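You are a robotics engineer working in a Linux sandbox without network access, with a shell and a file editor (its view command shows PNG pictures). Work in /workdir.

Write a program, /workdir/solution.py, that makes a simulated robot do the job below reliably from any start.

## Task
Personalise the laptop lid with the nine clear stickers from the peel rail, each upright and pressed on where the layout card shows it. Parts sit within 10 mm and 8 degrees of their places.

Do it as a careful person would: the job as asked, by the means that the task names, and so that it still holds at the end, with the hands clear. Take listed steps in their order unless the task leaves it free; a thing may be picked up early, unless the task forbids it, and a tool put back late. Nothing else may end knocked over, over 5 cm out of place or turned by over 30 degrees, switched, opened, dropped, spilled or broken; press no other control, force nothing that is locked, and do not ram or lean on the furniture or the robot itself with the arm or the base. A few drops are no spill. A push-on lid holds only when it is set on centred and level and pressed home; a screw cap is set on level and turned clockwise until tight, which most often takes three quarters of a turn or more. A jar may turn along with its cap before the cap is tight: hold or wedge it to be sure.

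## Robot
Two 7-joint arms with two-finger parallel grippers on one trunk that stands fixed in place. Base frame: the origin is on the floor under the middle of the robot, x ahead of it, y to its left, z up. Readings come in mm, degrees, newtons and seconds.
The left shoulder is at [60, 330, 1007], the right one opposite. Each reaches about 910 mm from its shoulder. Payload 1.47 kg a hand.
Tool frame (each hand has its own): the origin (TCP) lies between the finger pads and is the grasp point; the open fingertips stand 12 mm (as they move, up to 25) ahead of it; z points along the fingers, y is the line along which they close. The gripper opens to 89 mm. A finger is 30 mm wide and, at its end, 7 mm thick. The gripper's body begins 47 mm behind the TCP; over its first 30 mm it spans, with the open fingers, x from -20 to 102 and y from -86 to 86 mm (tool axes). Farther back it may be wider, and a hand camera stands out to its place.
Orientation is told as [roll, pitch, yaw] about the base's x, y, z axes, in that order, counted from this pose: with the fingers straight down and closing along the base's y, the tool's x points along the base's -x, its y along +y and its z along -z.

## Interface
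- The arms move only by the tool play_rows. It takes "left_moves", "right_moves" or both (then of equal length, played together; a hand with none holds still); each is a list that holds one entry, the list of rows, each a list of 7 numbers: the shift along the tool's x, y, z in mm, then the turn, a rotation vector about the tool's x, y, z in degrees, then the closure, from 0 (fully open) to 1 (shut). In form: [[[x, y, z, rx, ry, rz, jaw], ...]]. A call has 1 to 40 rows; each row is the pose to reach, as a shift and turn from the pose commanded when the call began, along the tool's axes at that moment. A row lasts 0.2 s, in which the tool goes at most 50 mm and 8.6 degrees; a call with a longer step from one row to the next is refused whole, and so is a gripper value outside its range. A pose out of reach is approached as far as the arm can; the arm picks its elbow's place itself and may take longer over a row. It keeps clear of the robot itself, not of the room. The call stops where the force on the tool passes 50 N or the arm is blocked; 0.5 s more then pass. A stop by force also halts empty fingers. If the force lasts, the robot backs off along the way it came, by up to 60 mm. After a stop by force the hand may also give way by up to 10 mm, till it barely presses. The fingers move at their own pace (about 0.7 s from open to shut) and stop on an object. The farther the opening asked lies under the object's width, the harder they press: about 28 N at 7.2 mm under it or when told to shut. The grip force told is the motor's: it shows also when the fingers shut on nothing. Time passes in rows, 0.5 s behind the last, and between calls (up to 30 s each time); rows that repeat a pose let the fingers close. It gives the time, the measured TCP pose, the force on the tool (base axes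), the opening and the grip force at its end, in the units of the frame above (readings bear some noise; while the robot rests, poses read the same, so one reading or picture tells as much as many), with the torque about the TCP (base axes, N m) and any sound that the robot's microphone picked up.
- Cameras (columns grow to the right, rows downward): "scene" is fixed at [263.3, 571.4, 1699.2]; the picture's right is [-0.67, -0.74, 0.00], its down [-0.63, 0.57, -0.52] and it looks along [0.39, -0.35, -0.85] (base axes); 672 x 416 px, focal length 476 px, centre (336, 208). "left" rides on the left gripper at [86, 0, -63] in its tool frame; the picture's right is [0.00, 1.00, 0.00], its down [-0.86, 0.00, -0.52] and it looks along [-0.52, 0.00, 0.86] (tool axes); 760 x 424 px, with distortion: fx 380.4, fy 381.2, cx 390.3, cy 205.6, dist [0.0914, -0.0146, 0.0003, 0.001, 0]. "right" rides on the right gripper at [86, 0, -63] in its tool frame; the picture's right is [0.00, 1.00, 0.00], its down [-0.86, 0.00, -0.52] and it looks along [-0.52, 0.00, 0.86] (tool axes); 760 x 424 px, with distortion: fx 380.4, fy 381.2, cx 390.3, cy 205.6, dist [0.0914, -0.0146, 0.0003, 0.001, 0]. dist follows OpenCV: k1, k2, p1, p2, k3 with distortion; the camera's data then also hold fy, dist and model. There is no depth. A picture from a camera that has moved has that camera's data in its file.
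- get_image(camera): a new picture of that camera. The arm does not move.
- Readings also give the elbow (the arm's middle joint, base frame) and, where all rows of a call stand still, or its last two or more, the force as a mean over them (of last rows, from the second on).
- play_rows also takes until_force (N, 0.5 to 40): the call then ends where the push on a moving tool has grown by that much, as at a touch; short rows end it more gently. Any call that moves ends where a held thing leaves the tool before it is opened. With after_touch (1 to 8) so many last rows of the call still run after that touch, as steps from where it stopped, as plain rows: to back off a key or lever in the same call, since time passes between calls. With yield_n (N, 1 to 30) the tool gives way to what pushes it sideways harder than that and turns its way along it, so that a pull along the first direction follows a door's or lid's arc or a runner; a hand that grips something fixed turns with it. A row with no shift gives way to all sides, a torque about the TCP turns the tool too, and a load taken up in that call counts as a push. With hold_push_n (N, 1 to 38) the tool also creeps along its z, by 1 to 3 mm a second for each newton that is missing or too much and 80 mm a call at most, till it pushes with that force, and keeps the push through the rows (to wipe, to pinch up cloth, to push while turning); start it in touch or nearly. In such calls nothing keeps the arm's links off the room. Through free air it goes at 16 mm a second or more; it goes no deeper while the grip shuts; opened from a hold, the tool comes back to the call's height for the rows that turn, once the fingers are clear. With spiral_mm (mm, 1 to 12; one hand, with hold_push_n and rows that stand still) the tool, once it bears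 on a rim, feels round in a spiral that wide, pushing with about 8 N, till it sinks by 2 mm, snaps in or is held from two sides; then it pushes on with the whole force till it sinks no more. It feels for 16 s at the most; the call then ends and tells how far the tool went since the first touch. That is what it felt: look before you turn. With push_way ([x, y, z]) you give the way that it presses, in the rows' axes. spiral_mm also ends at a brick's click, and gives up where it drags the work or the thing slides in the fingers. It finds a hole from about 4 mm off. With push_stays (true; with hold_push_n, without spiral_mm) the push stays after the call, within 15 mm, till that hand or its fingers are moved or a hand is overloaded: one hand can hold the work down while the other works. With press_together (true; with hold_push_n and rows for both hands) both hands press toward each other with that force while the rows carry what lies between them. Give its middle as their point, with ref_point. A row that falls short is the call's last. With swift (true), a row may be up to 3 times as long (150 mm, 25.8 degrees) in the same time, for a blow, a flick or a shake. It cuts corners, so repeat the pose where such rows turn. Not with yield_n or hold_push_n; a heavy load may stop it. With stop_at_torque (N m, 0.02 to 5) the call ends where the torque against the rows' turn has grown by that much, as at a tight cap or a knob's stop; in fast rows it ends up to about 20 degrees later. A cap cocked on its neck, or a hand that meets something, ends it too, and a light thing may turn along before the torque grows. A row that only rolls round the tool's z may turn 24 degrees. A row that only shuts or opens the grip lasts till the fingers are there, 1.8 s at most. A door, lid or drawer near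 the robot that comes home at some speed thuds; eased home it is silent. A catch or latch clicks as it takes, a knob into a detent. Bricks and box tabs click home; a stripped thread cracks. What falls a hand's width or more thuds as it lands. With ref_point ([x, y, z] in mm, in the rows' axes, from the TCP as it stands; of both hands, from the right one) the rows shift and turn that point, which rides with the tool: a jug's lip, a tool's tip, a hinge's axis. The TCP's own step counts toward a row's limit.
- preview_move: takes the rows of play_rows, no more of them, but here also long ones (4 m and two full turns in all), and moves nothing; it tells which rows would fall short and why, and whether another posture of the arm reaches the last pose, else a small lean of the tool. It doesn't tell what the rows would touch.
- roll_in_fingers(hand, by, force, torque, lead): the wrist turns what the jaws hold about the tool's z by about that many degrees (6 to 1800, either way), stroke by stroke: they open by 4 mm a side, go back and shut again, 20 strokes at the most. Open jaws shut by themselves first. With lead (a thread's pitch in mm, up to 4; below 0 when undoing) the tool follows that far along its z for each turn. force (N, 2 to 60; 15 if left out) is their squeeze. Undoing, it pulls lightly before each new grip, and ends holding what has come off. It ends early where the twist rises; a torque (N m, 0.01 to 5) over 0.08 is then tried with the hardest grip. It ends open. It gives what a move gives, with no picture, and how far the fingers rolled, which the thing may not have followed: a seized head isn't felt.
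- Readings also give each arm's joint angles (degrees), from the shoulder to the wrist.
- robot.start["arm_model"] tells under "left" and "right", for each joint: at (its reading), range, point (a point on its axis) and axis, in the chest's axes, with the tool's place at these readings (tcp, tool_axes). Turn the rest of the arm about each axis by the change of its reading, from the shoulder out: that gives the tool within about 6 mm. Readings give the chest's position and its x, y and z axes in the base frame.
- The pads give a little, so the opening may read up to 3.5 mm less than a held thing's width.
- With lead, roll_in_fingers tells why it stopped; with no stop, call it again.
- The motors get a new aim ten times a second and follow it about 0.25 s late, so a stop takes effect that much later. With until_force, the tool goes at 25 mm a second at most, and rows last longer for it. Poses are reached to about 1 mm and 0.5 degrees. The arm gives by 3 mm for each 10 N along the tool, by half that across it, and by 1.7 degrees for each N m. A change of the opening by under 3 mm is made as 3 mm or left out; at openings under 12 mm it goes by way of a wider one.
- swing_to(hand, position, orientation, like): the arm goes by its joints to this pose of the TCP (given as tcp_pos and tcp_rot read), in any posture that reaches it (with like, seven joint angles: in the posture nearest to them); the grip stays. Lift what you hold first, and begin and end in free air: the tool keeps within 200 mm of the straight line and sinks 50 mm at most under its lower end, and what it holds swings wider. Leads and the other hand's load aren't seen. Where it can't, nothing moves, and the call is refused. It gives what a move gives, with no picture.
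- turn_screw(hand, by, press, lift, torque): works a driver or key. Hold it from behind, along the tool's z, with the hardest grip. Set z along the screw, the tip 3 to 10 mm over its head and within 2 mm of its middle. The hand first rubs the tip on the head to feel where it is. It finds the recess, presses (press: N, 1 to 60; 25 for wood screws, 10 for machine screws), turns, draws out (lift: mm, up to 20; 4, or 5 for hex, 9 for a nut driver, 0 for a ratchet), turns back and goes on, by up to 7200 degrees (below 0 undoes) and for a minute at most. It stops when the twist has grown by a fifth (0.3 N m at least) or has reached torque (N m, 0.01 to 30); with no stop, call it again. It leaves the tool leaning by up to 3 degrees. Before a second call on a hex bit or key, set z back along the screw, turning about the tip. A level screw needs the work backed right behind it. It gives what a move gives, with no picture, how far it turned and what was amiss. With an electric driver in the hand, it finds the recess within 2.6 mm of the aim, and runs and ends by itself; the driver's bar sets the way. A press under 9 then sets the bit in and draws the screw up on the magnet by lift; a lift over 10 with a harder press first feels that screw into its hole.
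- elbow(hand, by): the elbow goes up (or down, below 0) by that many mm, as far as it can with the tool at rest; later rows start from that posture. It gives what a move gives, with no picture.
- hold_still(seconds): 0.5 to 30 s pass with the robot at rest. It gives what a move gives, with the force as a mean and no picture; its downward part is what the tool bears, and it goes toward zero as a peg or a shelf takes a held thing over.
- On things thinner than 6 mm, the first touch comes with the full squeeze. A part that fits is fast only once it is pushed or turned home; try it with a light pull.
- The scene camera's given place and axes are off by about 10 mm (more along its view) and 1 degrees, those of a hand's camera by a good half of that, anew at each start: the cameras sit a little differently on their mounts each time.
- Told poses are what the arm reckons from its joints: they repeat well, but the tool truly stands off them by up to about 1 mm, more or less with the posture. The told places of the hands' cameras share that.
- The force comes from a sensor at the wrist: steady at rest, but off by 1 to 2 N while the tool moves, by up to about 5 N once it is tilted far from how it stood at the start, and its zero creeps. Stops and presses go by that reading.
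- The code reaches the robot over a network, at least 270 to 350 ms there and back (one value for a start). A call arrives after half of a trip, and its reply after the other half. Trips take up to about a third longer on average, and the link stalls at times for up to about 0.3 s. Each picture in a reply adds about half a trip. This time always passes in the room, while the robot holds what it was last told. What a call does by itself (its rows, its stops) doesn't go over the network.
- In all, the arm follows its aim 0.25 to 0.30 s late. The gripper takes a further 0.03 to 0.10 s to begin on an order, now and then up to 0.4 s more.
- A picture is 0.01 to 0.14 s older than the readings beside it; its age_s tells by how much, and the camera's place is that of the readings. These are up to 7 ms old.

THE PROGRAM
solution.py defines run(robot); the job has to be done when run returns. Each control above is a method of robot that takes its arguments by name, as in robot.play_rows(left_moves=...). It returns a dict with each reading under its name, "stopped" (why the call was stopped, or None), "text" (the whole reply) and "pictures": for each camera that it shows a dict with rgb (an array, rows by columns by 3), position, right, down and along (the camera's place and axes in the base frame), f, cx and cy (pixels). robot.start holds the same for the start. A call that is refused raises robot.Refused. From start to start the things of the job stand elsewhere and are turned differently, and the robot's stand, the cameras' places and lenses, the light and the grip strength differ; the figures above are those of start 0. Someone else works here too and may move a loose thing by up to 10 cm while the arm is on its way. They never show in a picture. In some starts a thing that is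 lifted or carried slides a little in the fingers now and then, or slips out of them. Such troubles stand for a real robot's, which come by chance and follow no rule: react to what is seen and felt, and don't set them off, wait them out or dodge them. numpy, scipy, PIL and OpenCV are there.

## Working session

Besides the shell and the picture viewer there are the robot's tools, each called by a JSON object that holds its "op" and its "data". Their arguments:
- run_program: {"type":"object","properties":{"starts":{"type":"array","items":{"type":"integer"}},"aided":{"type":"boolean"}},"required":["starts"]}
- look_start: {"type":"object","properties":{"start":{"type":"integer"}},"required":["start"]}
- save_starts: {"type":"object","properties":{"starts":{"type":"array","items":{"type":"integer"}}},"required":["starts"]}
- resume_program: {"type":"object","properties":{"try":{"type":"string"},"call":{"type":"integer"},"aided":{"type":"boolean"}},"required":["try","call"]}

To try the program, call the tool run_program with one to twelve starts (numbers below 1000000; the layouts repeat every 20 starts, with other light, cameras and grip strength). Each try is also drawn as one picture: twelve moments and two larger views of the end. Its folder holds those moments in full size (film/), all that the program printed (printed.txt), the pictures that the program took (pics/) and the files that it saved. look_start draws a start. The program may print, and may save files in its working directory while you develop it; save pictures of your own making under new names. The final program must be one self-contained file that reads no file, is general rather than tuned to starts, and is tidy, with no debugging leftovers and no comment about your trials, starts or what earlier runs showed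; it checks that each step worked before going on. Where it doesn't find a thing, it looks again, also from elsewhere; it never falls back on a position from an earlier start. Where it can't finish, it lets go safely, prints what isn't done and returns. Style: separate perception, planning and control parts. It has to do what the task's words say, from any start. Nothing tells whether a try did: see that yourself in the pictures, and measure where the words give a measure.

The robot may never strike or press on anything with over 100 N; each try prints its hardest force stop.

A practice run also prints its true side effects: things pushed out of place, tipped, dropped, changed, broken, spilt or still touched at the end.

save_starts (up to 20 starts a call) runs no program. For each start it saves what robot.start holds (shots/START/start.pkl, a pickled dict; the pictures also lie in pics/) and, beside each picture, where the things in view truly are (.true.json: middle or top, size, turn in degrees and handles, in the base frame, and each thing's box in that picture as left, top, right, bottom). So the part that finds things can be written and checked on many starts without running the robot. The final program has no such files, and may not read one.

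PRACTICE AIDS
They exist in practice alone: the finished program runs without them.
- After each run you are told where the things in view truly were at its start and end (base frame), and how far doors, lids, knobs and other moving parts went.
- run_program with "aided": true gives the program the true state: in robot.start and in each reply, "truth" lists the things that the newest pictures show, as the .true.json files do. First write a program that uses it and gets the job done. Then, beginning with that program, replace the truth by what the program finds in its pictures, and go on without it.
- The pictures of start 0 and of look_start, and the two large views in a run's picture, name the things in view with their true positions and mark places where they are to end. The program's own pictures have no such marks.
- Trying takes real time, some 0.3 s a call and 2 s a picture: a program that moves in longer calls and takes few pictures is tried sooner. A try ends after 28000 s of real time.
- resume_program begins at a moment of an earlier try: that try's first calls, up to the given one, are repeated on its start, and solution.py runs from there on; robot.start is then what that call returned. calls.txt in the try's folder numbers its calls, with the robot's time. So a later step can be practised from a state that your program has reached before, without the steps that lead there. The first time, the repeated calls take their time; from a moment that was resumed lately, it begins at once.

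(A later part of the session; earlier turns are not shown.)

```bash
cd /workdir; python3 -c "
import json,pickle
for i in range(20):
    s=pickle.load(open(f'shots/{i}/start.pkl','rb'))
    T={}
    for c in ['scene','left','right']:
        for t in json.load(open(f'shots/{i}/pics/000_{c}.true.json'))['things']: T.setdefault(t['name'],{}).update(t)
    print(i, 'L',s['left_tcp_pos'],'R',s['right_tcp_pos'],'scene',s['pictures']['scene']['position'], 'chest', s['chest position'])
    for n in ['laptop','sticker peel rail']:
        t=T[n];print('   ',n,t['centre'],t['size'],t['yaw'],t['foot_top_z'])
    st=[(n,t) for n,t in T.items() if n not in ['laptop','sticker peel rail']]
    for n,t in st:
        if 'size' not in t: print('    ??',t)
    st=[a for a in st if 'size' in a[1]]
    st.sort(key=lambda a:-a[1]['centre'][1])
    print('   ',[n.replace('clear ','').replace(' sticker','').replace('letter ','') for n,t in st], set(tuple(t['size']) for n,t in st), set(t['yaw'] for n,t in st), st[0][1]['centre'], st[-1][1]['centre'])
    print('   ', {c:(p['f'],p['cx'],p['cy'],p['rgb'].shape, p.get('dist')) for c,p in s['pictures'].items()})
"
```

```text
0 L [359.6, 155.8, 1098.5] R [434.6, -159.8, 1058.4] scene [ 263.3  571.4 1699.2] chest [0.1, 0.1, 1007.1]
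    laptop [645.0, 335.0, 753.0] [358.0, 258.0, 26.0] 90.0 [740.0, 765.0]
    sticker peel rail [628.0, -111.0, 775.0] [460.0, 83.0, 70.0] -93.0 [740.0, 810.0]
    ['n', 'sun', 'd', 'r', 'fir', 'e', 'o', 'mountain', 'i'] {(38.0, 52.0, 0.0)} {-93.0} [603.0, 90.0, 810.0] [579.0, -309.0, 810.0]
    {'scene': (475.6, 336.0, 208.0, (416, 672, 3), None), 'right': (380.4, 390.3, 205.6, (424, 760, 3), array([ 0.0914, -0.0146,  0.0003,  0.001 ,  0.    ])), 'left': (380.4, 390.3, 205.6, (424, 760, 3), array([ 0.0914, -0.0146,  0.0003,  0.001 ,  0.    ]))}
1 L [432.3, 166.6, 1035.7] R [413.4, -208.4, 1080.1] scene [ 422.6  840.2 1415.8] chest [-0.0, -0.0, 1006.9]
    laptop [695.0, 285.0, 753.0] [358.0, 258.0, 26.0] 90.0 [740.0, 765.0]
    sticker peel rail [693.0, -179.0, 775.0] [460.0, 83.0, 70.0] -90.0 [740.0, 810.0]
    ?? {'name': 'laptop lid', 'centre': [696.0, 285.0, 772.0], 'handles': [[825.0, 285.0, 770.0]], 'moves': 'turns', 'axis': [0.0, -1.0, 0.0], 'pivot': [576.0, 285.0, 767.0], 'now': -0.0, 'shut_open': [0.0, 100.0], 'box': [622, 216, 810, 375]}
    ['motorbike', 'n', 'sun', 'd', 'r', 'fir', 'e', 'o', 'mountain', 'i'] {(150.0, 100.0, 0.0), (38.0, 52.0, 0.0)} {-90.0, -81.0} [716.0, 307.0, 778.0] [655.0, -379.0, 810.0]
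    {'scene': (423.7, 336.0, 208.0, (416, 672, 3), None), 'right': (380.4, 390.3, 205.6, (424, 760, 3), array([ 0.0914, -0.0146,  0.0003,  0.001 ,  0.    ])), 'left': (380.4, 390.3, 205.6, (424, 760, 3), array([ 0.0914, -0.0146,  0.0003,  0.001 ,  0.    ]))}
2 L [453.1, 93.6, 992.3] R [402.9, -226.7, 1070.1] scene [ 344.9  254.9 1826.7] chest [0.0, 0.2, 1007.1]
    laptop [645.0, 235.0, 753.0] [358.0, 258.0, 26.0] 90.0 [740.0, 765.0]
    sticker peel rail [611.0, -207.0, 775.0] [460.0, 83.0, 70.0] -95.0 [740.0, 810.0]
    ?? {'name': 'laptop lid', 'centre': [646.0, 235.0, 772.0], 'handles': [[775.0, 235.0, 770.0]], 'moves': 'turns', 'axis': [0.0, -1.0, 0.0], 'pivot': [526.0, 235.0, 767.0], 'now': -0.0, 'shut_open': [0.0, 100.0], 'box': [621, 187, 809, 358]}
    ?? {'name': 'printer power button', 'centre': [826.0, -64.0, 913.0], 'handles': [[826.0, -64.0, 915.0]], 'moves': 'slides', 'axis': [0.0, 0.0, -1.0], 'now': -0.0, 'shut_open': [0.0, 2.0], 'box': [284, 77, 292, 85]}
    ?? {'name': 'printer copy button', 'centre': [844.0, -86.0, 913.0], 'handles': [[844.0, -86.0, 915.0]], 'moves': 'slides', 'axis': [0.0, 0.0, -1.0], 'now': -0.0, 'shut_open': [0.0, 2.0], 'box': [286, 65, 295, 72]}
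    ['motorbike', 'n', 'sun', 'd', 'r', 'fir', 'e', 'o', 'mountain', 'i'] {(150.0, 100.0, 0.0), (38.0, 52.0, 0.0)} {-95.0, -81.0} [666.0, 257.0, 778.0] [556.0, -403.0, 810.0]
    {'scene': (519.9, 336.0, 208.0, (416, 672, 3), None), 'right': (380.4, 390.3, 205.6, (424, 760, 3), array([ 0.0914, -0.0146,  0.0003,  0.001 ,  0.    ])), 'left': (380.4, 390.3, 205.6, (424, 760, 3), array([ 0.0914, -0.0146,  0.0003,  0.001 ,  0.    ]))}
3 L [437.0, 151.2, 1032.1] R [414.5, -206.3, 1036.6] scene [ 385.3  657.7 1696. ] chest [0.1, -0.1, 1007.0]
    laptop [695.0, 335.0, 753.0] [358.0, 258.0, 26.0] 90.0 [740.0, 765.0]
    sticker peel rail [638.0, -166.0, 775.0] [460.0, 83.0, 70.0] -100.0 [740.0, 810.0]
    ?? {'name': 'laptop lid', 'centre': [696.0, 335.0, 772.0], 'handles': [[825.0, 335.0, 770.0]], 'moves': 'turns', 'axis': [0.0, -1.0, 0.0], 'pivot': [576.0, 335.0, 767.0], 'now': -0.0, 'shut_open': [0.0, 100.0], 'box': [657, 238, 811, 403]}
    ['motorbike', 'n', 'sun', 'd', 'r', 'fir', 'e', 'o', 'mountain', 'i'] {(150.0, 100.0, 0.0), (38.0, 52.0, 0.0)} {-100.0, -81.0} [716.0, 357.0, 778.0] [566.0, -356.0, 810.0]
    {'scene': (411.0, 336.0, 208.0, (416, 672, 3), None), 'right': (380.4, 390.3, 205.6, (424, 760, 3), array([ 0.0914, -0.0146,  0.0003,  0.001 ,  0.    ])), 'left': (380.4, 390.3, 205.6, (424, 760, 3), array([ 0.0914, -0.0146,  0.0003,  0.001 ,  0.    ]))}
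4 L [445.2, 127.3, 1009.1] R [427.4, -272.7, 1097.3] scene [ 250.  -824.9 1385.2] chest [0.1, 0.0, 1007.0]
    laptop [645.0, 185.0, 753.0] [358.0, 258.0, 26.0] 90.0 [740.0, 765.0]
    sticker peel rail [574.0, -244.0, 775.0] [460.0, 83.0, 70.0] -98.0 [740.0, 810.0]
    ?? {'name': 'laptop lid', 'centre': [646.0, 185.0, 772.0], 'handles': [[775.0, 185.0, 770.0]], 'moves': 'turns', 'axis': [0.0, -1.0, 0.0], 'pivot': [526.0, 185.0, 767.0], 'now': -0.0, 'shut_open': [0.0, 100.0], 'box': [602, 158, 808, 338]}
    ['motorbike', 'n', 'sun', 'd', 'r', 'fir', 'e', 'o', 'mountain', 'i'] {(150.0, 100.0, 0.0), (38.0, 52.0, 0.0)} {-98.0, -81.0} [666.0, 207.0, 778.0] [510.0, -437.0, 810.0]
    {'scene': (490.9, 336.0, 208.0, (416, 672, 3), None), 'right': (380.4, 390.3, 205.6, (424, 760, 3), array([ 0.0914, -0.0146,  0.0003,  0.001 ,  0.    ])), 'left': (380.4, 390.3, 205.6, (424, 760, 3), array([ 0.0914, -0.0146,  0.0003,  0.001 ,  0.    ]))}
5 L [435.2, 260.3, 1079.9] R [434.2, -159.7, 1065.0] scene [ 139.2 1031.8 1759. ] chest [0.1, 0.0, 1007.1]
    laptop [645.0, 335.0, 753.0] [358.0, 258.0, 26.0] 90.0 [740.0, 765.0]
    sticker peel rail [601.0, -110.0, 775.0] [460.0, 83.0, 70.0] -105.0 [740.0, 810.0]
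    ?? {'name': 'laptop lid', 'centre': [646.0, 335.0, 772.0], 'handles': [[775.0, 335.0, 770.0]], 'moves': 'turns', 'axis': [0.0, -1.0, 0.0], 'pivot': [526.0, 335.0, 767.0], 'now': -0.0, 'shut_open': [0.0, 100.0], 'box': [631, 162, 809, 346]}
    ['motorbike', 'n', 'sun', 'd', 'r', 'fir', 'e', 'o', 'mountain', 'i'] {(150.0, 100.0, 0.0), (38.0, 52.0, 0.0)} {-105.0, -81.0} [666.0, 357.0, 778.0] [513.0, -293.0, 810.0]
    {'scene': (571.5, 336.0, 208.0, (416, 672, 3), None), 'right': (380.4, 390.3, 205.6, (424, 760, 3), array([ 0.0914, -0.0146,  0.0003,  0.001 ,  0.    ])), 'left': (380.4, 390.3, 205.6, (424, 760, 3), array([ 0.0914, -0.0146,  0.0003,  0.001 ,  0.    ]))}
6 L [423.8, 186.5, 1049.8] R [412.8, -209.6, 1088.2] scene [-103.5 -877.1 2230.4] chest [-0.1, 0.0, 1007.0]
    laptop [695.0, 285.0, 753.0] [358.0, 258.0, 26.0] 90.0 [740.0, 765.0]
    sticker peel rail [631.0, -185.0, 775.0] [460.0, 83.0, 70.0] -81.0 [740.0, 810.0]
    ?? {'name': 'laptop lid', 'centre': [696.0, 285.0, 772.0], 'handles': [[825.0, 285.0, 770.0]], 'moves': 'turns', 'axis': [0.0, -1.0, 0.0], 'pivot': [576.0, 285.0, 767.0], 'now': -0.0, 'shut_open': [0.0, 100.0], 'box': [605, 213, 810, 372]}
    ['motorbike', 'n', 'sun', 'd', 'r', 'fir', 'e', 'o', 'mountain', 'i'] {(150.0, 100.0, 0.0), (38.0, 52.0, 0.0)} {-81.0} [716.0, 307.0, 778.0] [627.0, -389.0, 810.0]
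    {'scene': (571.5, 336.0, 208.0, (416, 672, 3), None), 'right': (380.4, 390.3, 205.6, (424, 760, 3), array([ 0.0914, -0.0146,  0.0003,  0.001 ,  0.    ])), 'left': (380.4, 390.3, 205.6, (424, 760, 3), array([ 0.0914, -0.0146,  0.0003,  0.001 ,  0.    ]))}
7 L [405.9, 221.8, 1059.8] R [430.3, -171.5, 1070.2] scene [ 376.4  697.2 1646.9] chest [0.0, -0.1, 1007.1]
    laptop [695.0, 335.0, 753.0] [358.0, 258.0, 26.0] 90.0 [740.0, 765.0]
    sticker peel rail [639.0, -130.0, 775.0] [460.0, 83.0, 70.0] -89.0 [740.0, 810.0]
    ?? {'name': 'laptop lid', 'centre': [696.0, 335.0, 772.0], 'handles': [[825.0, 335.0, 770.0]], 'moves': 'turns', 'axis': [0.0, -1.0, 0.0], 'pivot': [576.0, 335.0, 767.0], 'now': -0.0, 'shut_open': [0.0, 100.0], 'box': [649, 206, 810, 375]}
    ['motorbike', 'n', 'sun', 'd', 'r', 'fir', 'e', 'o', 'mountain', 'i'] {(150.0, 100.0, 0.0), (38.0, 52.0, 0.0)} {-89.0, -81.0} [716.0, 357.0, 778.0] [604.0, -330.0, 810.0]
    {'scene': (434.1, 336.0, 208.0, (416, 672, 3), None), 'right': (380.4, 390.3, 205.6, (424, 760, 3), array([ 0.0914, -0.0146,  0.0003,  0.001 ,  0.    ])), 'left': (380.4, 390.3, 205.6, (424, 760, 3), array([ 0.0914, -0.0146,  0.0003,  0.001 ,  0.    ]))}
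8 L [421.8, 190.6, 1053.5] R [417.6, -198.0, 1016.4] scene [  44.3  730.4 1516.1] chest [-0.1, 0.0, 1007.1]
    laptop [645.0, 335.0, 753.0] [358.0, 258.0, 26.0] 90.0 [740.0, 765.0]
    sticker peel rail [520.0, -136.0, 775.0] [460.0, 83.0, 70.0] -90.0 [740.0, 810.0]
    ?? {'name': 'laptop lid', 'centre': [646.0, 335.0, 772.0], 'handles': [[775.0, 335.0, 770.0]], 'moves': 'turns', 'axis': [0.0, -1.0, 0.0], 'pivot': [526.0, 335.0, 767.0], 'now': -0.0, 'shut_open': [0.0, 100.0], 'box': [681, 210, 811, 401]}
    ['motorbike', 'n', 'sun', 'd', 'r', 'fir', 'e', 'o', 'mountain', 'i'] {(150.0, 100.0, 0.0), (38.0, 52.0, 0.0)} {-90.0, -81.0} [666.0, 357.0, 778.0] [482.0, -336.0, 810.0]
    {'scene': (571.5, 336.0, 208.0, (416, 672, 3), None), 'right': (380.4, 390.3, 205.6, (424, 760, 3), array([ 0.0914, -0.0146,  0.0003,  0.001 ,  0.    ])), 'left': (380.4, 390.3, 205.6, (424, 760, 3), array([ 0.0914, -0.0146,  0.0003,  0.001 ,  0.    ]))}
9 L [376.3, 108.2, 1092.2] R [389.4, -249.5, 1094.5] scene [ 249.5  800.2 1464.5] chest [0.1, -0.2, 1007.0]
    laptop [596.0, 273.0, 753.0] [358.0, 258.0, 26.0] -89.0 [740.0, 765.0]
    sticker peel rail [581.0, -212.0, 775.0] [460.0, 83.0, 70.0] -100.0 [740.0, 810.0]
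    ?? {'name': 'laptop lid', 'centre': [595.0, 273.0, 772.0], 'handles': [[466.0, 270.0, 770.0]], 'moves': 'turns', 'axis': [-0.02, 1.0, 0.0], 'pivot': [716.0, 276.0, 767.0], 'now': -0.0, 'shut_open': [0.0, 100.0], 'box': [653, 147, 808, 333]}
    ['motorbike', 'n', 'sun', 'd', 'r', 'fir', 'e', 'o', 'mountain', 'i'] {(150.0, 100.0, 0.0), (38.0, 52.0, 0.0)} {-100.0, 100.0} [576.0, 250.0, 778.0] [510.0, -402.0, 810.0]
    {'scene': (437.5, 336.0, 208.0, (416, 672, 3), None), 'right': (380.4, 390.3, 205.6, (424, 760, 3), array([ 0.0914, -0.0146,  0.0003,  0.001 ,  0.    ])), 'left': (380.4, 390.3, 205.6, (424, 760, 3), array([ 0.0914, -0.0146,  0.0003,  0.001 ,  0.    ]))}
10 L [484.1, 225.5, 1005.1] R [435.3, -156.7, 1027.1] scene [ 280.8 -393.  1713.5] chest [0.1, -0.1, 1006.9]
    laptop [695.0, 285.0, 753.0] [358.0, 258.0, 26.0] 90.0 [740.0, 765.0]
    sticker peel rail [648.0, -166.0, 775.0] [460.0, 83.0, 70.0] -97.0 [740.0, 810.0]
    ?? {'name': 'laptop lid', 'centre': [696.0, 285.0, 772.0], 'handles': [[825.0, 285.0, 770.0]], 'moves': 'turns', 'axis': [0.0, -1.0, 0.0], 'pivot': [576.0, 285.0, 767.0], 'now': -0.0, 'shut_open': [0.0, 100.0], 'box': [608, 221, 811, 399]}
    ['motorbike', 'n', 'sun', 'd', 'r', 'fir', 'e', 'o', 'mountain', 'i'] {(150.0, 100.0, 0.0), (38.0, 52.0, 0.0)} {-97.0, -81.0} [716.0, 307.0, 778.0] [587.0, -360.0, 810.0]
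    {'scene': (458.5, 336.0, 208.0, (416, 672, 3), None), 'right': (380.4, 390.3, 205.6, (424, 760, 3), array([ 0.0914, -0.0146,  0.0003,  0.001 ,  0.    ])), 'left': (380.4, 390.3, 205.6, (424, 760, 3), array([ 0.0914, -0.0146,  0.0003,  0.001 ,  0.    ]))}
11 L [432.2, 165.1, 1059.2] R [443.3, -132.2, 1009.9] scene [  88.9 1022.4 1762.9] chest [-0.0, 0.2, 1006.8]
    laptop [645.0, 335.0, 753.0] [358.0, 258.0, 26.0] 90.0 [740.0, 765.0]
    sticker peel rail [573.0, -146.0, 775.0] [460.0, 83.0, 70.0] -85.0 [740.0, 810.0]
    ?? {'name': 'laptop lid', 'centre': [646.0, 335.0, 772.0], 'handles': [[775.0, 335.0, 770.0]], 'moves': 'turns', 'axis': [0.0, -1.0, 0.0], 'pivot': [526.0, 335.0, 767.0], 'now': -0.0, 'shut_open': [0.0, 100.0], 'box': [635, 183, 810, 382]}
    ['motorbike', 'n', 'sun', 'd', 'r', 'fir', 'backing of the hello', 'hello', 'e', 'o', 'mountain', 'i'] {(134.0, 72.0, 0.0), (110.0, 60.0, 0.0), (150.0, 100.0, 0.0), (38.0, 52.0, 0.0)} {-85.0, -77.0, -81.0} [666.0, 358.0, 778.0] [552.0, -348.0, 810.0]
    {'scene': (571.5, 336.0, 208.0, (416, 672, 3), None), 'right': (380.4, 390.3, 205.6, (424, 760, 3), array([ 0.0914, -0.0146,  0.0003,  0.001 ,  0.    ])), 'left': (380.4, 390.3, 205.6, (424, 760, 3), array([ 0.0914, -0.0146,  0.0003,  0.001 ,  0.    ]))}
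12 L [431.1, 168.4, 1019.5] R [419.0, -196.5, 1037.1] scene [ 117.  -905.5 1677.3] chest [0.1, 0.0, 1006.9]
    laptop [645.0, 285.0, 753.0] [358.0, 258.0, 26.0] 90.0 [740.0, 765.0]
    sticker peel rail [616.0, -150.0, 775.0] [460.0, 83.0, 70.0] -102.0 [740.0, 810.0]
    ?? {'name': 'laptop lid', 'centre': [646.0, 285.0, 772.0], 'handles': [[775.0, 285.0, 770.0]], 'moves': 'turns', 'axis': [0.0, -1.0, 0.0], 'pivot': [526.0, 285.0, 767.0], 'now': -0.0, 'shut_open': [0.0, 100.0], 'box': [616, 191, 810, 372]}
    ['motorbike', 'n', 'sun', 'd', 'r', 'fir', 'e', 'o', 'mountain', 'i'] {(150.0, 100.0, 0.0), (38.0, 52.0, 0.0)} {-102.0, -81.0} [666.0, 307.0, 778.0] [540.0, -338.0, 810.0]
    {'scene': (571.5, 336.0, 208.0, (416, 672, 3), None), 'right': (380.4, 390.3, 205.6, (424, 760, 3), array([ 0.0914, -0.0146,  0.0003,  0.001 ,  0.    ])), 'left': (380.4, 390.3, 205.6, (424, 760, 3), array([ 0.0914, -0.0146,  0.0003,  0.001 ,  0.    ]))}
13 L [365.9, 138.6, 1084.7] R [405.6, -221.2, 1085.7] scene [ 293.8  748.9 1590.9] chest [-0.2, 0.0, 1007.1]
    laptop [695.0, 335.0, 753.0] [358.0, 258.0, 26.0] 90.0 [740.0, 765.0]
    sticker peel rail [625.0, -164.0, 775.0] [460.0, 83.0, 70.0] -89.0 [740.0, 810.0]
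    ['n', 'sun', 'd', 'r', 'fir', 'e', 'o', 'mountain', 'i'] {(38.0, 52.0, 0.0)} {-89.0} [585.0, 35.0, 810.0] [589.0, -364.0, 810.0]
    {'scene': (436.7, 336.0, 208.0, (416, 672, 3), None), 'right': (380.4, 390.3, 205.6, (424, 760, 3), array([ 0.0914, -0.0146,  0.0003,  0.001 ,  0.    ])), 'left': (380.4, 390.3, 205.6, (424, 760, 3), array([ 0.0914, -0.0146,  0.0003,  0.001 ,  0.    ]))}
14 L [433.3, 164.0, 1064.6] R [412.2, -211.1, 1073.9] scene [ 325.7  809.2 1465.7] chest [-0.1, -0.0, 1007.0]
    laptop [695.0, 285.0, 753.0] [358.0, 258.0, 26.0] 90.0 [740.0, 765.0]
    sticker peel rail [653.0, -177.0, 775.0] [460.0, 83.0, 70.0] -78.0 [740.0, 810.0]
    ?? {'name': 'laptop lid', 'centre': [696.0, 285.0, 772.0], 'handles': [[825.0, 285.0, 770.0]], 'moves': 'turns', 'axis': [0.0, -1.0, 0.0], 'pivot': [576.0, 285.0, 767.0], 'now': -0.0, 'shut_open': [0.0, 100.0], 'box': [606, 221, 810, 377]}
    ['motorbike', 'n', 'sun', 'd', 'r', 'fir', 'e', 'o', 'mountain', 'i'] {(150.0, 100.0, 0.0), (38.0, 52.0, 0.0)} {-78.0, -81.0} [716.0, 307.0, 778.0] [656.0, -381.0, 810.0]
    {'scene': (440.6, 336.0, 208.0, (416, 672, 3), None), 'right': (380.4, 390.3, 205.6, (424, 760, 3), array([ 0.0914, -0.0146,  0.0003,  0.001 ,  0.    ])), 'left': (380.4, 390.3, 205.6, (424, 760, 3), array([ 0.0914, -0.0146,  0.0003,  0.001 ,  0.    ]))}
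15 L [362.6, 148.4, 1082.1] R [374.3, -115.4, 1073.7] scene [  70.  -761.1 1820.5] chest [0.1, -0.1, 1007.3]
    laptop [695.0, 335.0, 753.0] [358.0, 258.0, 26.0] 90.0 [740.0, 765.0]
    sticker peel rail [625.0, -155.0, 775.0] [460.0, 83.0, 70.0] -97.0 [740.0, 810.0]
    ['n', 'sun', 'd', 'r', 'fir', 'e', 'o', 'mountain', 'i'] {(38.0, 52.0, 0.0)} {-97.0} [612.0, 49.0, 810.0] [563.0, -348.0, 810.0]
    {'scene': (571.5, 336.0, 208.0, (416, 672, 3), None), 'right': (380.4, 390.3, 205.6, (424, 760, 3), array([ 0.0914, -0.0146,  0.0003,  0.001 ,  0.    ])), 'left': (380.4, 390.3, 205.6, (424, 760, 3), array([ 0.0914, -0.0146,  0.0003,  0.001 ,  0.    ]))}
16 L [378.2, 101.8, 1100.1] R [400.6, -231.7, 1100.3] scene [ 349.1  660.9 1575.2] chest [0.2, 0.1, 1007.1]
    laptop [695.0, 235.0, 753.0] [358.0, 258.0, 26.0] 90.0 [740.0, 765.0]
    sticker peel rail [664.0, -229.0, 775.0] [460.0, 83.0, 70.0] -96.0 [740.0, 810.0]
    ['n', 'sun', 'd', 'r', 'fir', 'e', 'o', 'mountain', 'i'] {(38.0, 52.0, 0.0)} {-96.0} [650.0, -26.0, 810.0] [604.0, -424.0, 810.0]
    {'scene': (432.9, 336.0, 208.0, (416, 672, 3), None), 'right': (380.4, 390.3, 205.6, (424, 760, 3), array([ 0.0914, -0.0146,  0.0003,  0.001 ,  0.    ])), 'left': (380.4, 390.3, 205.6, (424, 760, 3), array([ 0.0914, -0.0146,  0.0003,  0.001 ,  0.    ]))}
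17 L [434.0, 161.1, 1054.3] R [420.2, -193.9, 1038.9] scene [  23.2  770.9 1406.2] chest [0.0, 0.1, 1007.0]
    laptop [645.0, 335.0, 753.0] [358.0, 258.0, 26.0] 90.0 [740.0, 765.0]
    sticker peel rail [565.0, -144.0, 775.0] [460.0, 83.0, 70.0] -99.0 [740.0, 810.0]
    ?? {'name': 'laptop lid', 'centre': [646.0, 335.0, 772.0], 'handles': [[775.0, 335.0, 770.0]], 'moves': 'turns', 'axis': [0.0, -1.0, 0.0], 'pivot': [526.0, 335.0, 767.0], 'now': -0.0, 'shut_open': [0.0, 100.0], 'box': [656, 189, 810, 370]}
    ['motorbike', 'n', 'sun', 'd', 'r', 'fir', 'e', 'o', 'mountain', 'i'] {(150.0, 100.0, 0.0), (38.0, 52.0, 0.0)} {-99.0, -81.0} [666.0, 357.0, 778.0] [497.0, -336.0, 810.0]
    {'scene': (531.2, 336.0, 208.0, (416, 672, 3), None), 'right': (380.4, 390.3, 205.6, (424, 760, 3), array([ 0.0914, -0.0146,  0.0003,  0.001 ,  0.    ])), 'left': (380.4, 390.3, 205.6, (424, 760, 3), array([ 0.0914, -0.0146,  0.0003,  0.001 ,  0.    ]))}
18 L [377.3, 104.2, 1074.9] R [431.2, -246.4, 995.4] scene [ 275.9  772.9 1503. ] chest [0.0, -0.0, 1006.7]
    laptop [695.0, 285.0, 753.0] [358.0, 258.0, 26.0] 90.0 [740.0, 765.0]
    sticker peel rail [618.0, -213.0, 775.0] [460.0, 83.0, 70.0] -99.0 [740.0, 810.0]
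    ['n', 'sun', 'd', 'r', 'fir', 'e', 'o', 'mountain', 'i'] {(38.0, 52.0, 0.0)} {-99.0} [611.0, -10.0, 810.0] [550.0, -405.0, 810.0]
    {'scene': (445.5, 336.0, 208.0, (416, 672, 3), None), 'right': (380.4, 390.3, 205.6, (424, 760, 3), array([ 0.0914, -0.0146,  0.0003,  0.001 ,  0.    ])), 'left': (380.4, 390.3, 205.6, (424, 760, 3), array([ 0.0914, -0.0146,  0.0003,  0.001 ,  0.    ]))}
19 L [410.8, 213.1, 1098.5] R [378.5, -99.9, 1091.6] scene [ 177.7 -580.2 1486.5] chest [0.0, -0.0, 1007.0]
    laptop [695.0, 335.0, 753.0] [358.0, 258.0, 26.0] 90.0 [740.0, 765.0]
    sticker peel rail [613.0, -117.0, 775.0] [460.0, 83.0, 70.0] -99.0 [740.0, 810.0]
    ['n', 'sun', 'd', 'r', 'fir', 'e', 'o', 'mountain', 'i'] {(38.0, 52.0, 0.0)} {-99.0} [607.0, 87.0, 810.0] [545.0, -308.0, 810.0]
    {'scene': (480.9, 336.0, 208.0, (416, 672, 3), None), 'right': (380.4, 390.3, 205.6, (424, 760, 3), array([ 0.0914, -0.0146,  0.0003,  0.001 ,  0.    ])), 'left': (380.4, 390.3, 205.6, (424, 760, 3), array([ 0.0914, -0.0146,  0.0003,  0.001 ,  0.    ]))}
```

```bash
cd /workdir; python3 -c "
import pickle,cv2,numpy as np
ims=[]
for i in [0,1,9,10,18,19]:
    s=pickle.load(open(f'shots/{i}/start.pkl','rb'))
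    r=[]
    for c in ['right','left']:
        im=s['pictures'][c]['rgb'][::-1,::-1,::-1].copy()
        im=cv2.resize(im,(760,424))
        cv2.putText(im,str(i)+c,(5,25),0,0.8,(0,255,255),2)
        r.append(im)
    ims.append(np.hstack(r[::-1]))
cv2.imwrite('viz/h0.png',np.vstack(ims[:3]))
cv2.imwrite('viz/h1.png',np.vstack(ims[3:]))
"
```

```text
(no output)
```

View /workdir/viz/h0.png

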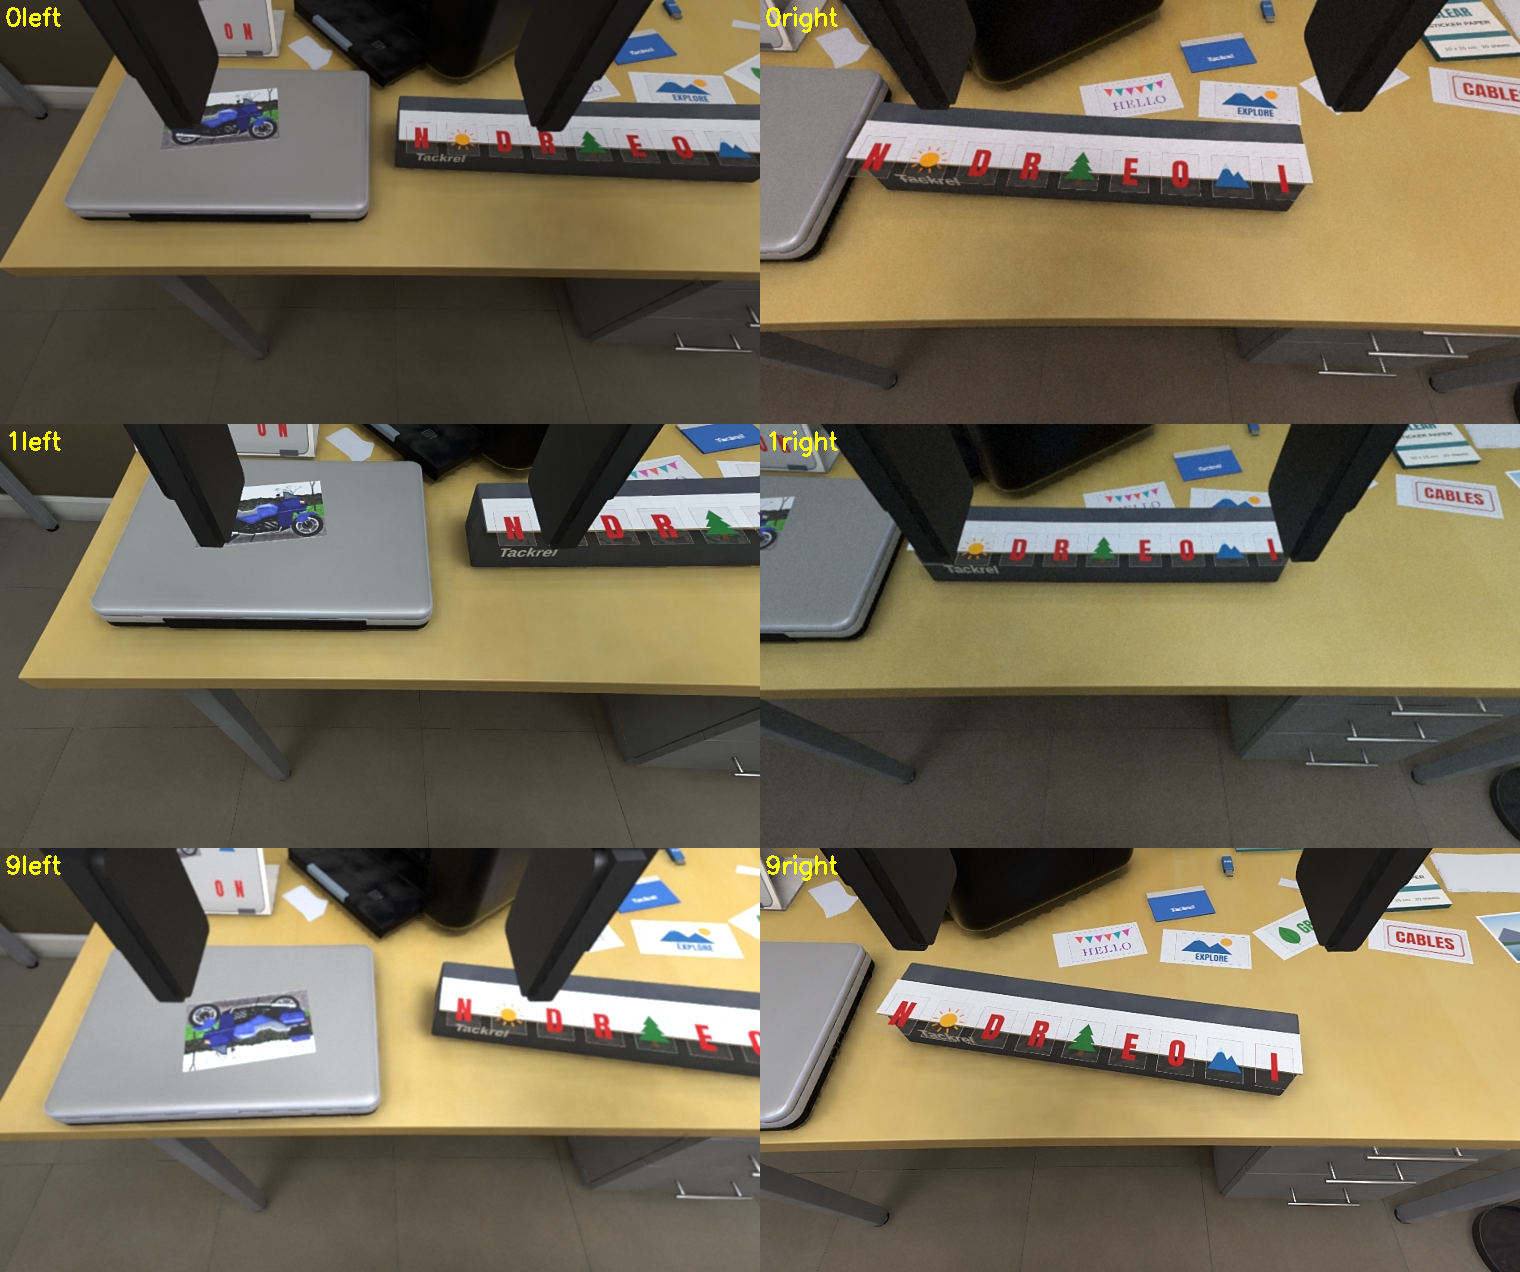

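{"op": "look_start", "data": {"start": 9}}

```text
clock: 0.0
left_tcp_pos: [376.3, 108.2, 1092.2]
left_tcp_rot: [0.0, 0.0, 0.0]
left_wrist_force: [0.0, 0.0, 0.0]
left_wrist_torque: [0.0, 0.0, 0.0]
left_width: 89.0
left_gripper_force: 0.1
left_joint angles: [60.3, -19.1, -20.7, 114.3, -6.7, 83.7, -138.6]
left_elbow: [51.9, 382.1, 1300.1]
right_tcp_pos: [389.4, -249.5, 1094.5]
right_tcp_rot: [0.0, 0.0, 0.0]
right_wrist_force: [0.0, 0.0, 0.0]
right_wrist_torque: [0.0, 0.0, 0.0]
right_width: 89.0
right_gripper_force: 0.0
right_joint angles: [75.7, -40.9, -41.3, 119.9, -25.6, 92.8, -139.2]
right_elbow: [54.0, -494.9, 1254.2]
chest position: [0.1, -0.2, 1007.0]
chest axes: [[1.0, -0.0002, 0.0], [0.0002, 1.0, 0.0], [0.0, 0.0, 1.0]]
pictures: runs/002_start9/pics/000_scene.png, runs/002_start9/pics/000_right.png, runs/002_start9/pics/000_left.png
```

View /workdir/runs/002_start9/pics/000_scene.png

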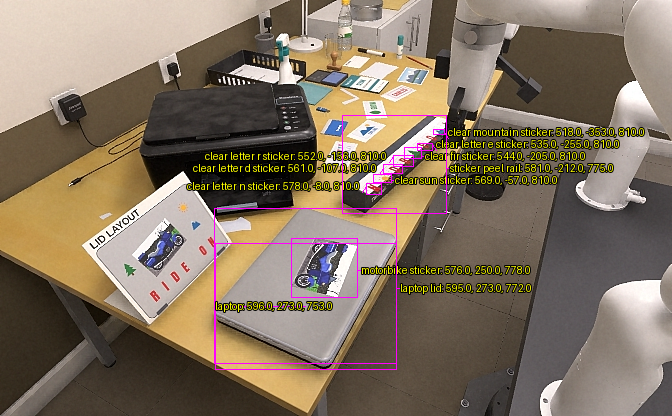

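```bash
cd /workdir; python3 -c "
import pickle,cv2,numpy as np
ims=[]
for i in range(20):
    s=pickle.load(open(f'shots/{i}/start.pkl','rb'))
    p=s['pictures']['scene']
    import json
    T={t['name']:t for t in json.load(open(f'shots/{i}/pics/000_left.true.json'))['things']}
    c=np.array(T['laptop']['centre']) if i!=9 else np.array([645,285,753])
    X=c+np.array([230,70,100])-p['position']
    u=p['f']*X@p['right']/(X@p['along'])+p['cx'];v=p['f']*X@p['down']/(X@p['along'])+p['cy']
    sc=p['f']/(X@p['along'])
    k=0.9/sc
    M=np.array([[k,0,190-k*u],[0,k,190-k*v]])
    im=cv2.warpAffine(p['rgb'][:,:,::-1],M,(380,380),flags=cv2.INTER_CUBIC)
    cv2.putText(im,str(i),(5,25),0,0.8,(0,255,255),2)
    ims.append(im)
cv2.imwrite('viz/cards.png',np.vstack([np.hstack(ims[j:j+5]) for j in range(0,20,5)]))
"
```

```text
(no output)
```

View /workdir/viz/cards.png

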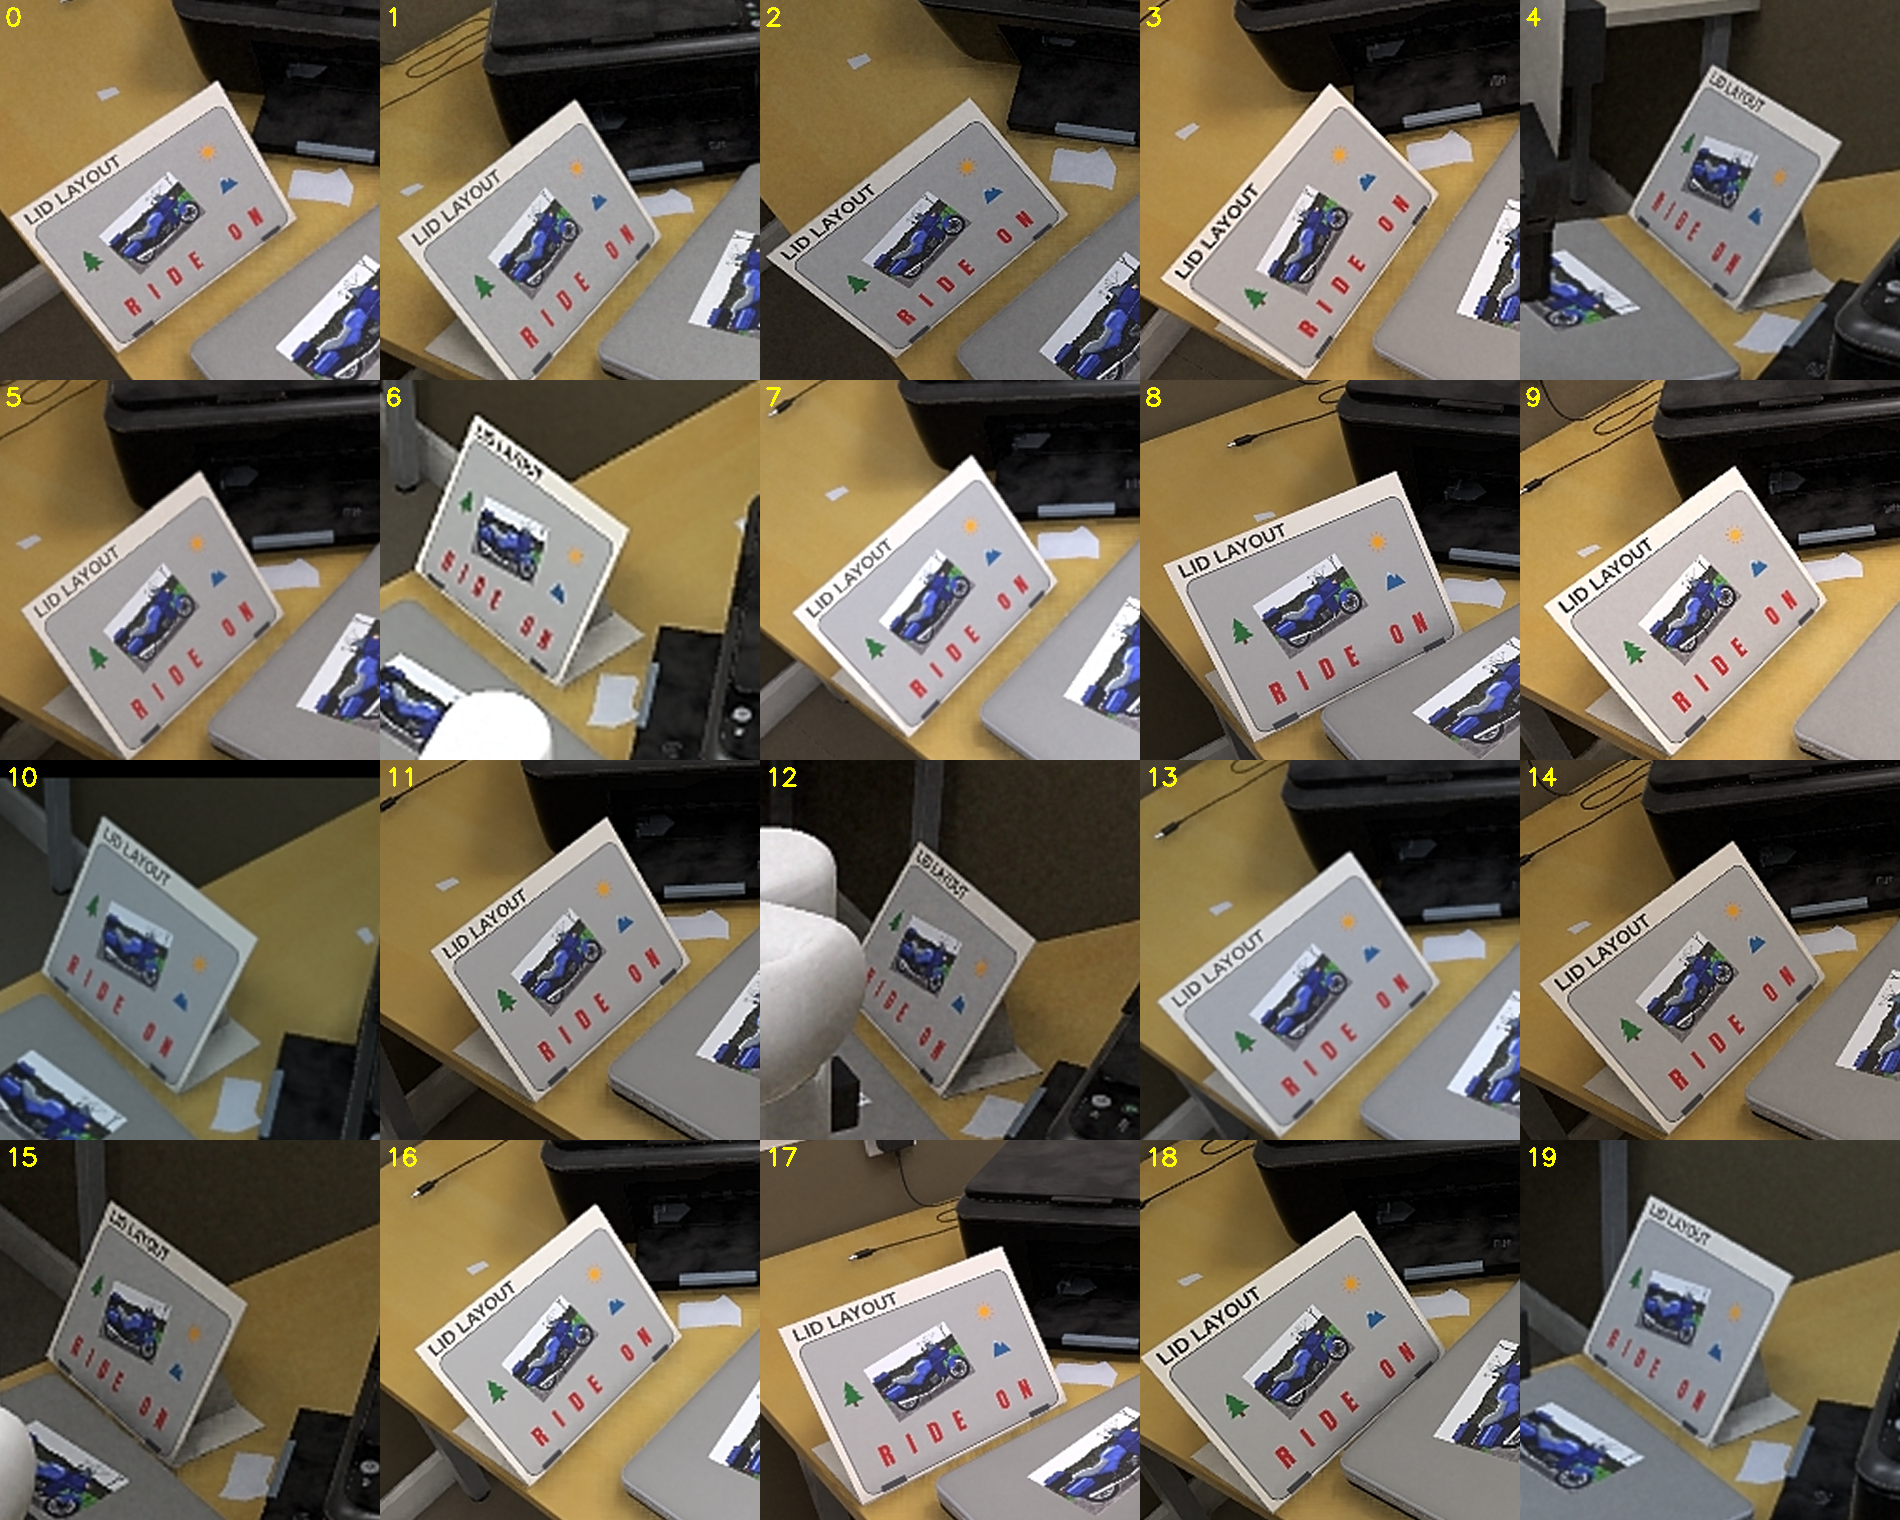

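```bash
mkdir -p /workdir/dev; cd /workdir/dev; cat > lib.py <<'EOF'
import numpy as np, cv2, pickle
from scipy.spatial.transform import Rotation as Rot
R0 = np.diag([-1.0, 1.0, -1.0])
def rpy_to_R(rpy): return Rot.from_euler('xyz', rpy, degrees=True).as_matrix() @ R0
def R_to_rpy(R): return Rot.from_matrix(R @ R0).as_euler('xyz', degrees=True)
def Rz(a): return Rot.from_euler('z', a, degrees=True).as_matrix()
def Ry(a): return Rot.from_euler('y', a, degrees=True).as_matrix()
def pinch_R(yaw, dip, side):
    """tool z points along heading yaw, dipped; side=+1: camera on the left"""
    a = np.radians(dip)
    z = np.array([np.cos(a), 0, -np.sin(a)]); y = side*np.array([np.sin(a), 0, np.cos(a)])
    return Rz(yaw) @ np.column_stack([np.cross(y, z), y, z])
def look_R(yaw, dip):
    """camera on the robot's side/below; tool z dipped by dip (90=straight down)"""
    return Rz(yaw) @ Ry(dip-90) @ R0
class Rob:
    def __init__(s, robot):
        s.r = robot; s.last = robot.start; s.cmd = {}; s.jaw = {}; s.n=0
        for h in ('left', 'right'):
            s.cmd[h] = s.meas(h); s.jaw[h] = float(np.clip(1 - s.last[h+'_width']/89.0, 0, 1))
    def meas(s, h): return np.array(s.last[h+'_tcp_pos'], float), rpy_to_R(s.last[h+'_tcp_rot'])
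    def rows(s, h, way, step=45, turn=8):
        p0, Rc = s.cmd[h]; rows = []; p, R, j = p0, Rc, s.jaw[h]
        for w in way:
            q = p if w[0] is None else np.array(w[0], float); Q = R if w[1] is None else w[1]
            k = j if len(w) < 3 or w[2] is None else w[2]
            rv = Rot.from_matrix(R.T @ Q).as_rotvec()
            n = max(1, int(np.ceil(max(np.linalg.norm(q-p)/step, np.degrees(np.linalg.norm(rv))/turn))))
            for i in range(1, n+1):
                t = i/n; Ri = R @ Rot.from_rotvec(rv*t).as_matrix()
                rows.append((p+(q-p)*t, Ri, k))
            p, R, j = q, Q, k
        return rows
    def go(s, h, way, step=45, turn=8, quiet=False, **kw):
        rows = s.rows(h, way, step, turn)
        while rows:
            part, rows = rows[:40], rows[40:]
            p0, Rc = s.cmd[h]
            rr = [[*map(float, Rc.T @ (p-p0)), *map(float, Rot.from_matrix(Rc.T @ R).as_rotvec(degrees=True)), float(j)] for p, R, j in part]
            s.last = s.r.play_rows(**{h+'_moves': [rr]}, **kw)
            s.jaw[h] = part[-1][2]
            if s.last['stopped'] or kw.get('hold_push_n') or np.linalg.norm(s.meas(h)[0]-part[-1][0])>8:
                s.cmd[h] = s.meas(h)
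                if s.last['stopped']: break
            else: s.cmd[h] = part[-1][:2]
        if not quiet: s.say(h)
        return s.last
    def say(s, h):
        l = s.last
        print(h, 't', l['clock'], 'pos', l[h+'_tcp_pos'], 'rot', l[h+'_tcp_rot'], 'F', l[h+'_wrist_force'], 'w', l[h+'_width'], 'g', l[h+'_gripper_force'], 'q', l[h+'_joint angles'], 'stop', l['stopped'], l.get('sound',''))
    def swing(s, h, p, R, **kw):
        s.last = s.r.swing_to(hand=h, position=list(map(float, p)), orientation=list(map(float, R_to_rpy(R))), **kw)
        s.cmd[h] = s.meas(h); s.say(h)
    def pic(s, cam, name=None):
        r = s.r.get_image(camera=cam); p = r['pictures'][cam]
        if name:
            cv2.imwrite(name+'.png', p['rgb'][:, :, ::-1]); pickle.dump(p, open(name+'.pkl', 'wb'))
        s.truth = r.get('truth')
        return p
EOF
cat > mk.sh <<'EOF'
#!/bin/bash
cat /workdir/dev/lib.py "$1" > /workdir/solution.py
EOF
chmod +x mk.sh
cat > e1.py <<'EOF'
def run(robot):
    b = Rob(robot)
    print(robot.start['truth'])
    r=b.go('left', [([620, 335, 1050], look_R(0, 90))])
    print(r['text']); print(r.keys(), r['pictures'].keys())
    b.pic('left', 'lid')
    b.go('left', [([720, 390, 1000], look_R(0, 70))])
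    b.pic('left', 'card')
    b.go('left', [([740, 390, 960], look_R(0, 60))])
    b.pic('left', 'card2')
    b.go('right', [([560, -160, 880], look_R(-3, 90))])
    b.pic('right', 'rail')
    b.go('right', [([560, -160, 1000], look_R(-3, 90))])
    b.go('right', [([500, -330, 900], pinch_R(-3, 35, -1))])
    b.go('right', [([520, -309, 850], pinch_R(-3, 35, -1))])
    b.pic('right', 'rail2')
    b.pic('scene', 'sc')
    print(b.truth)
EOF
./mk.sh e1.py
```

```text
(no output)
```

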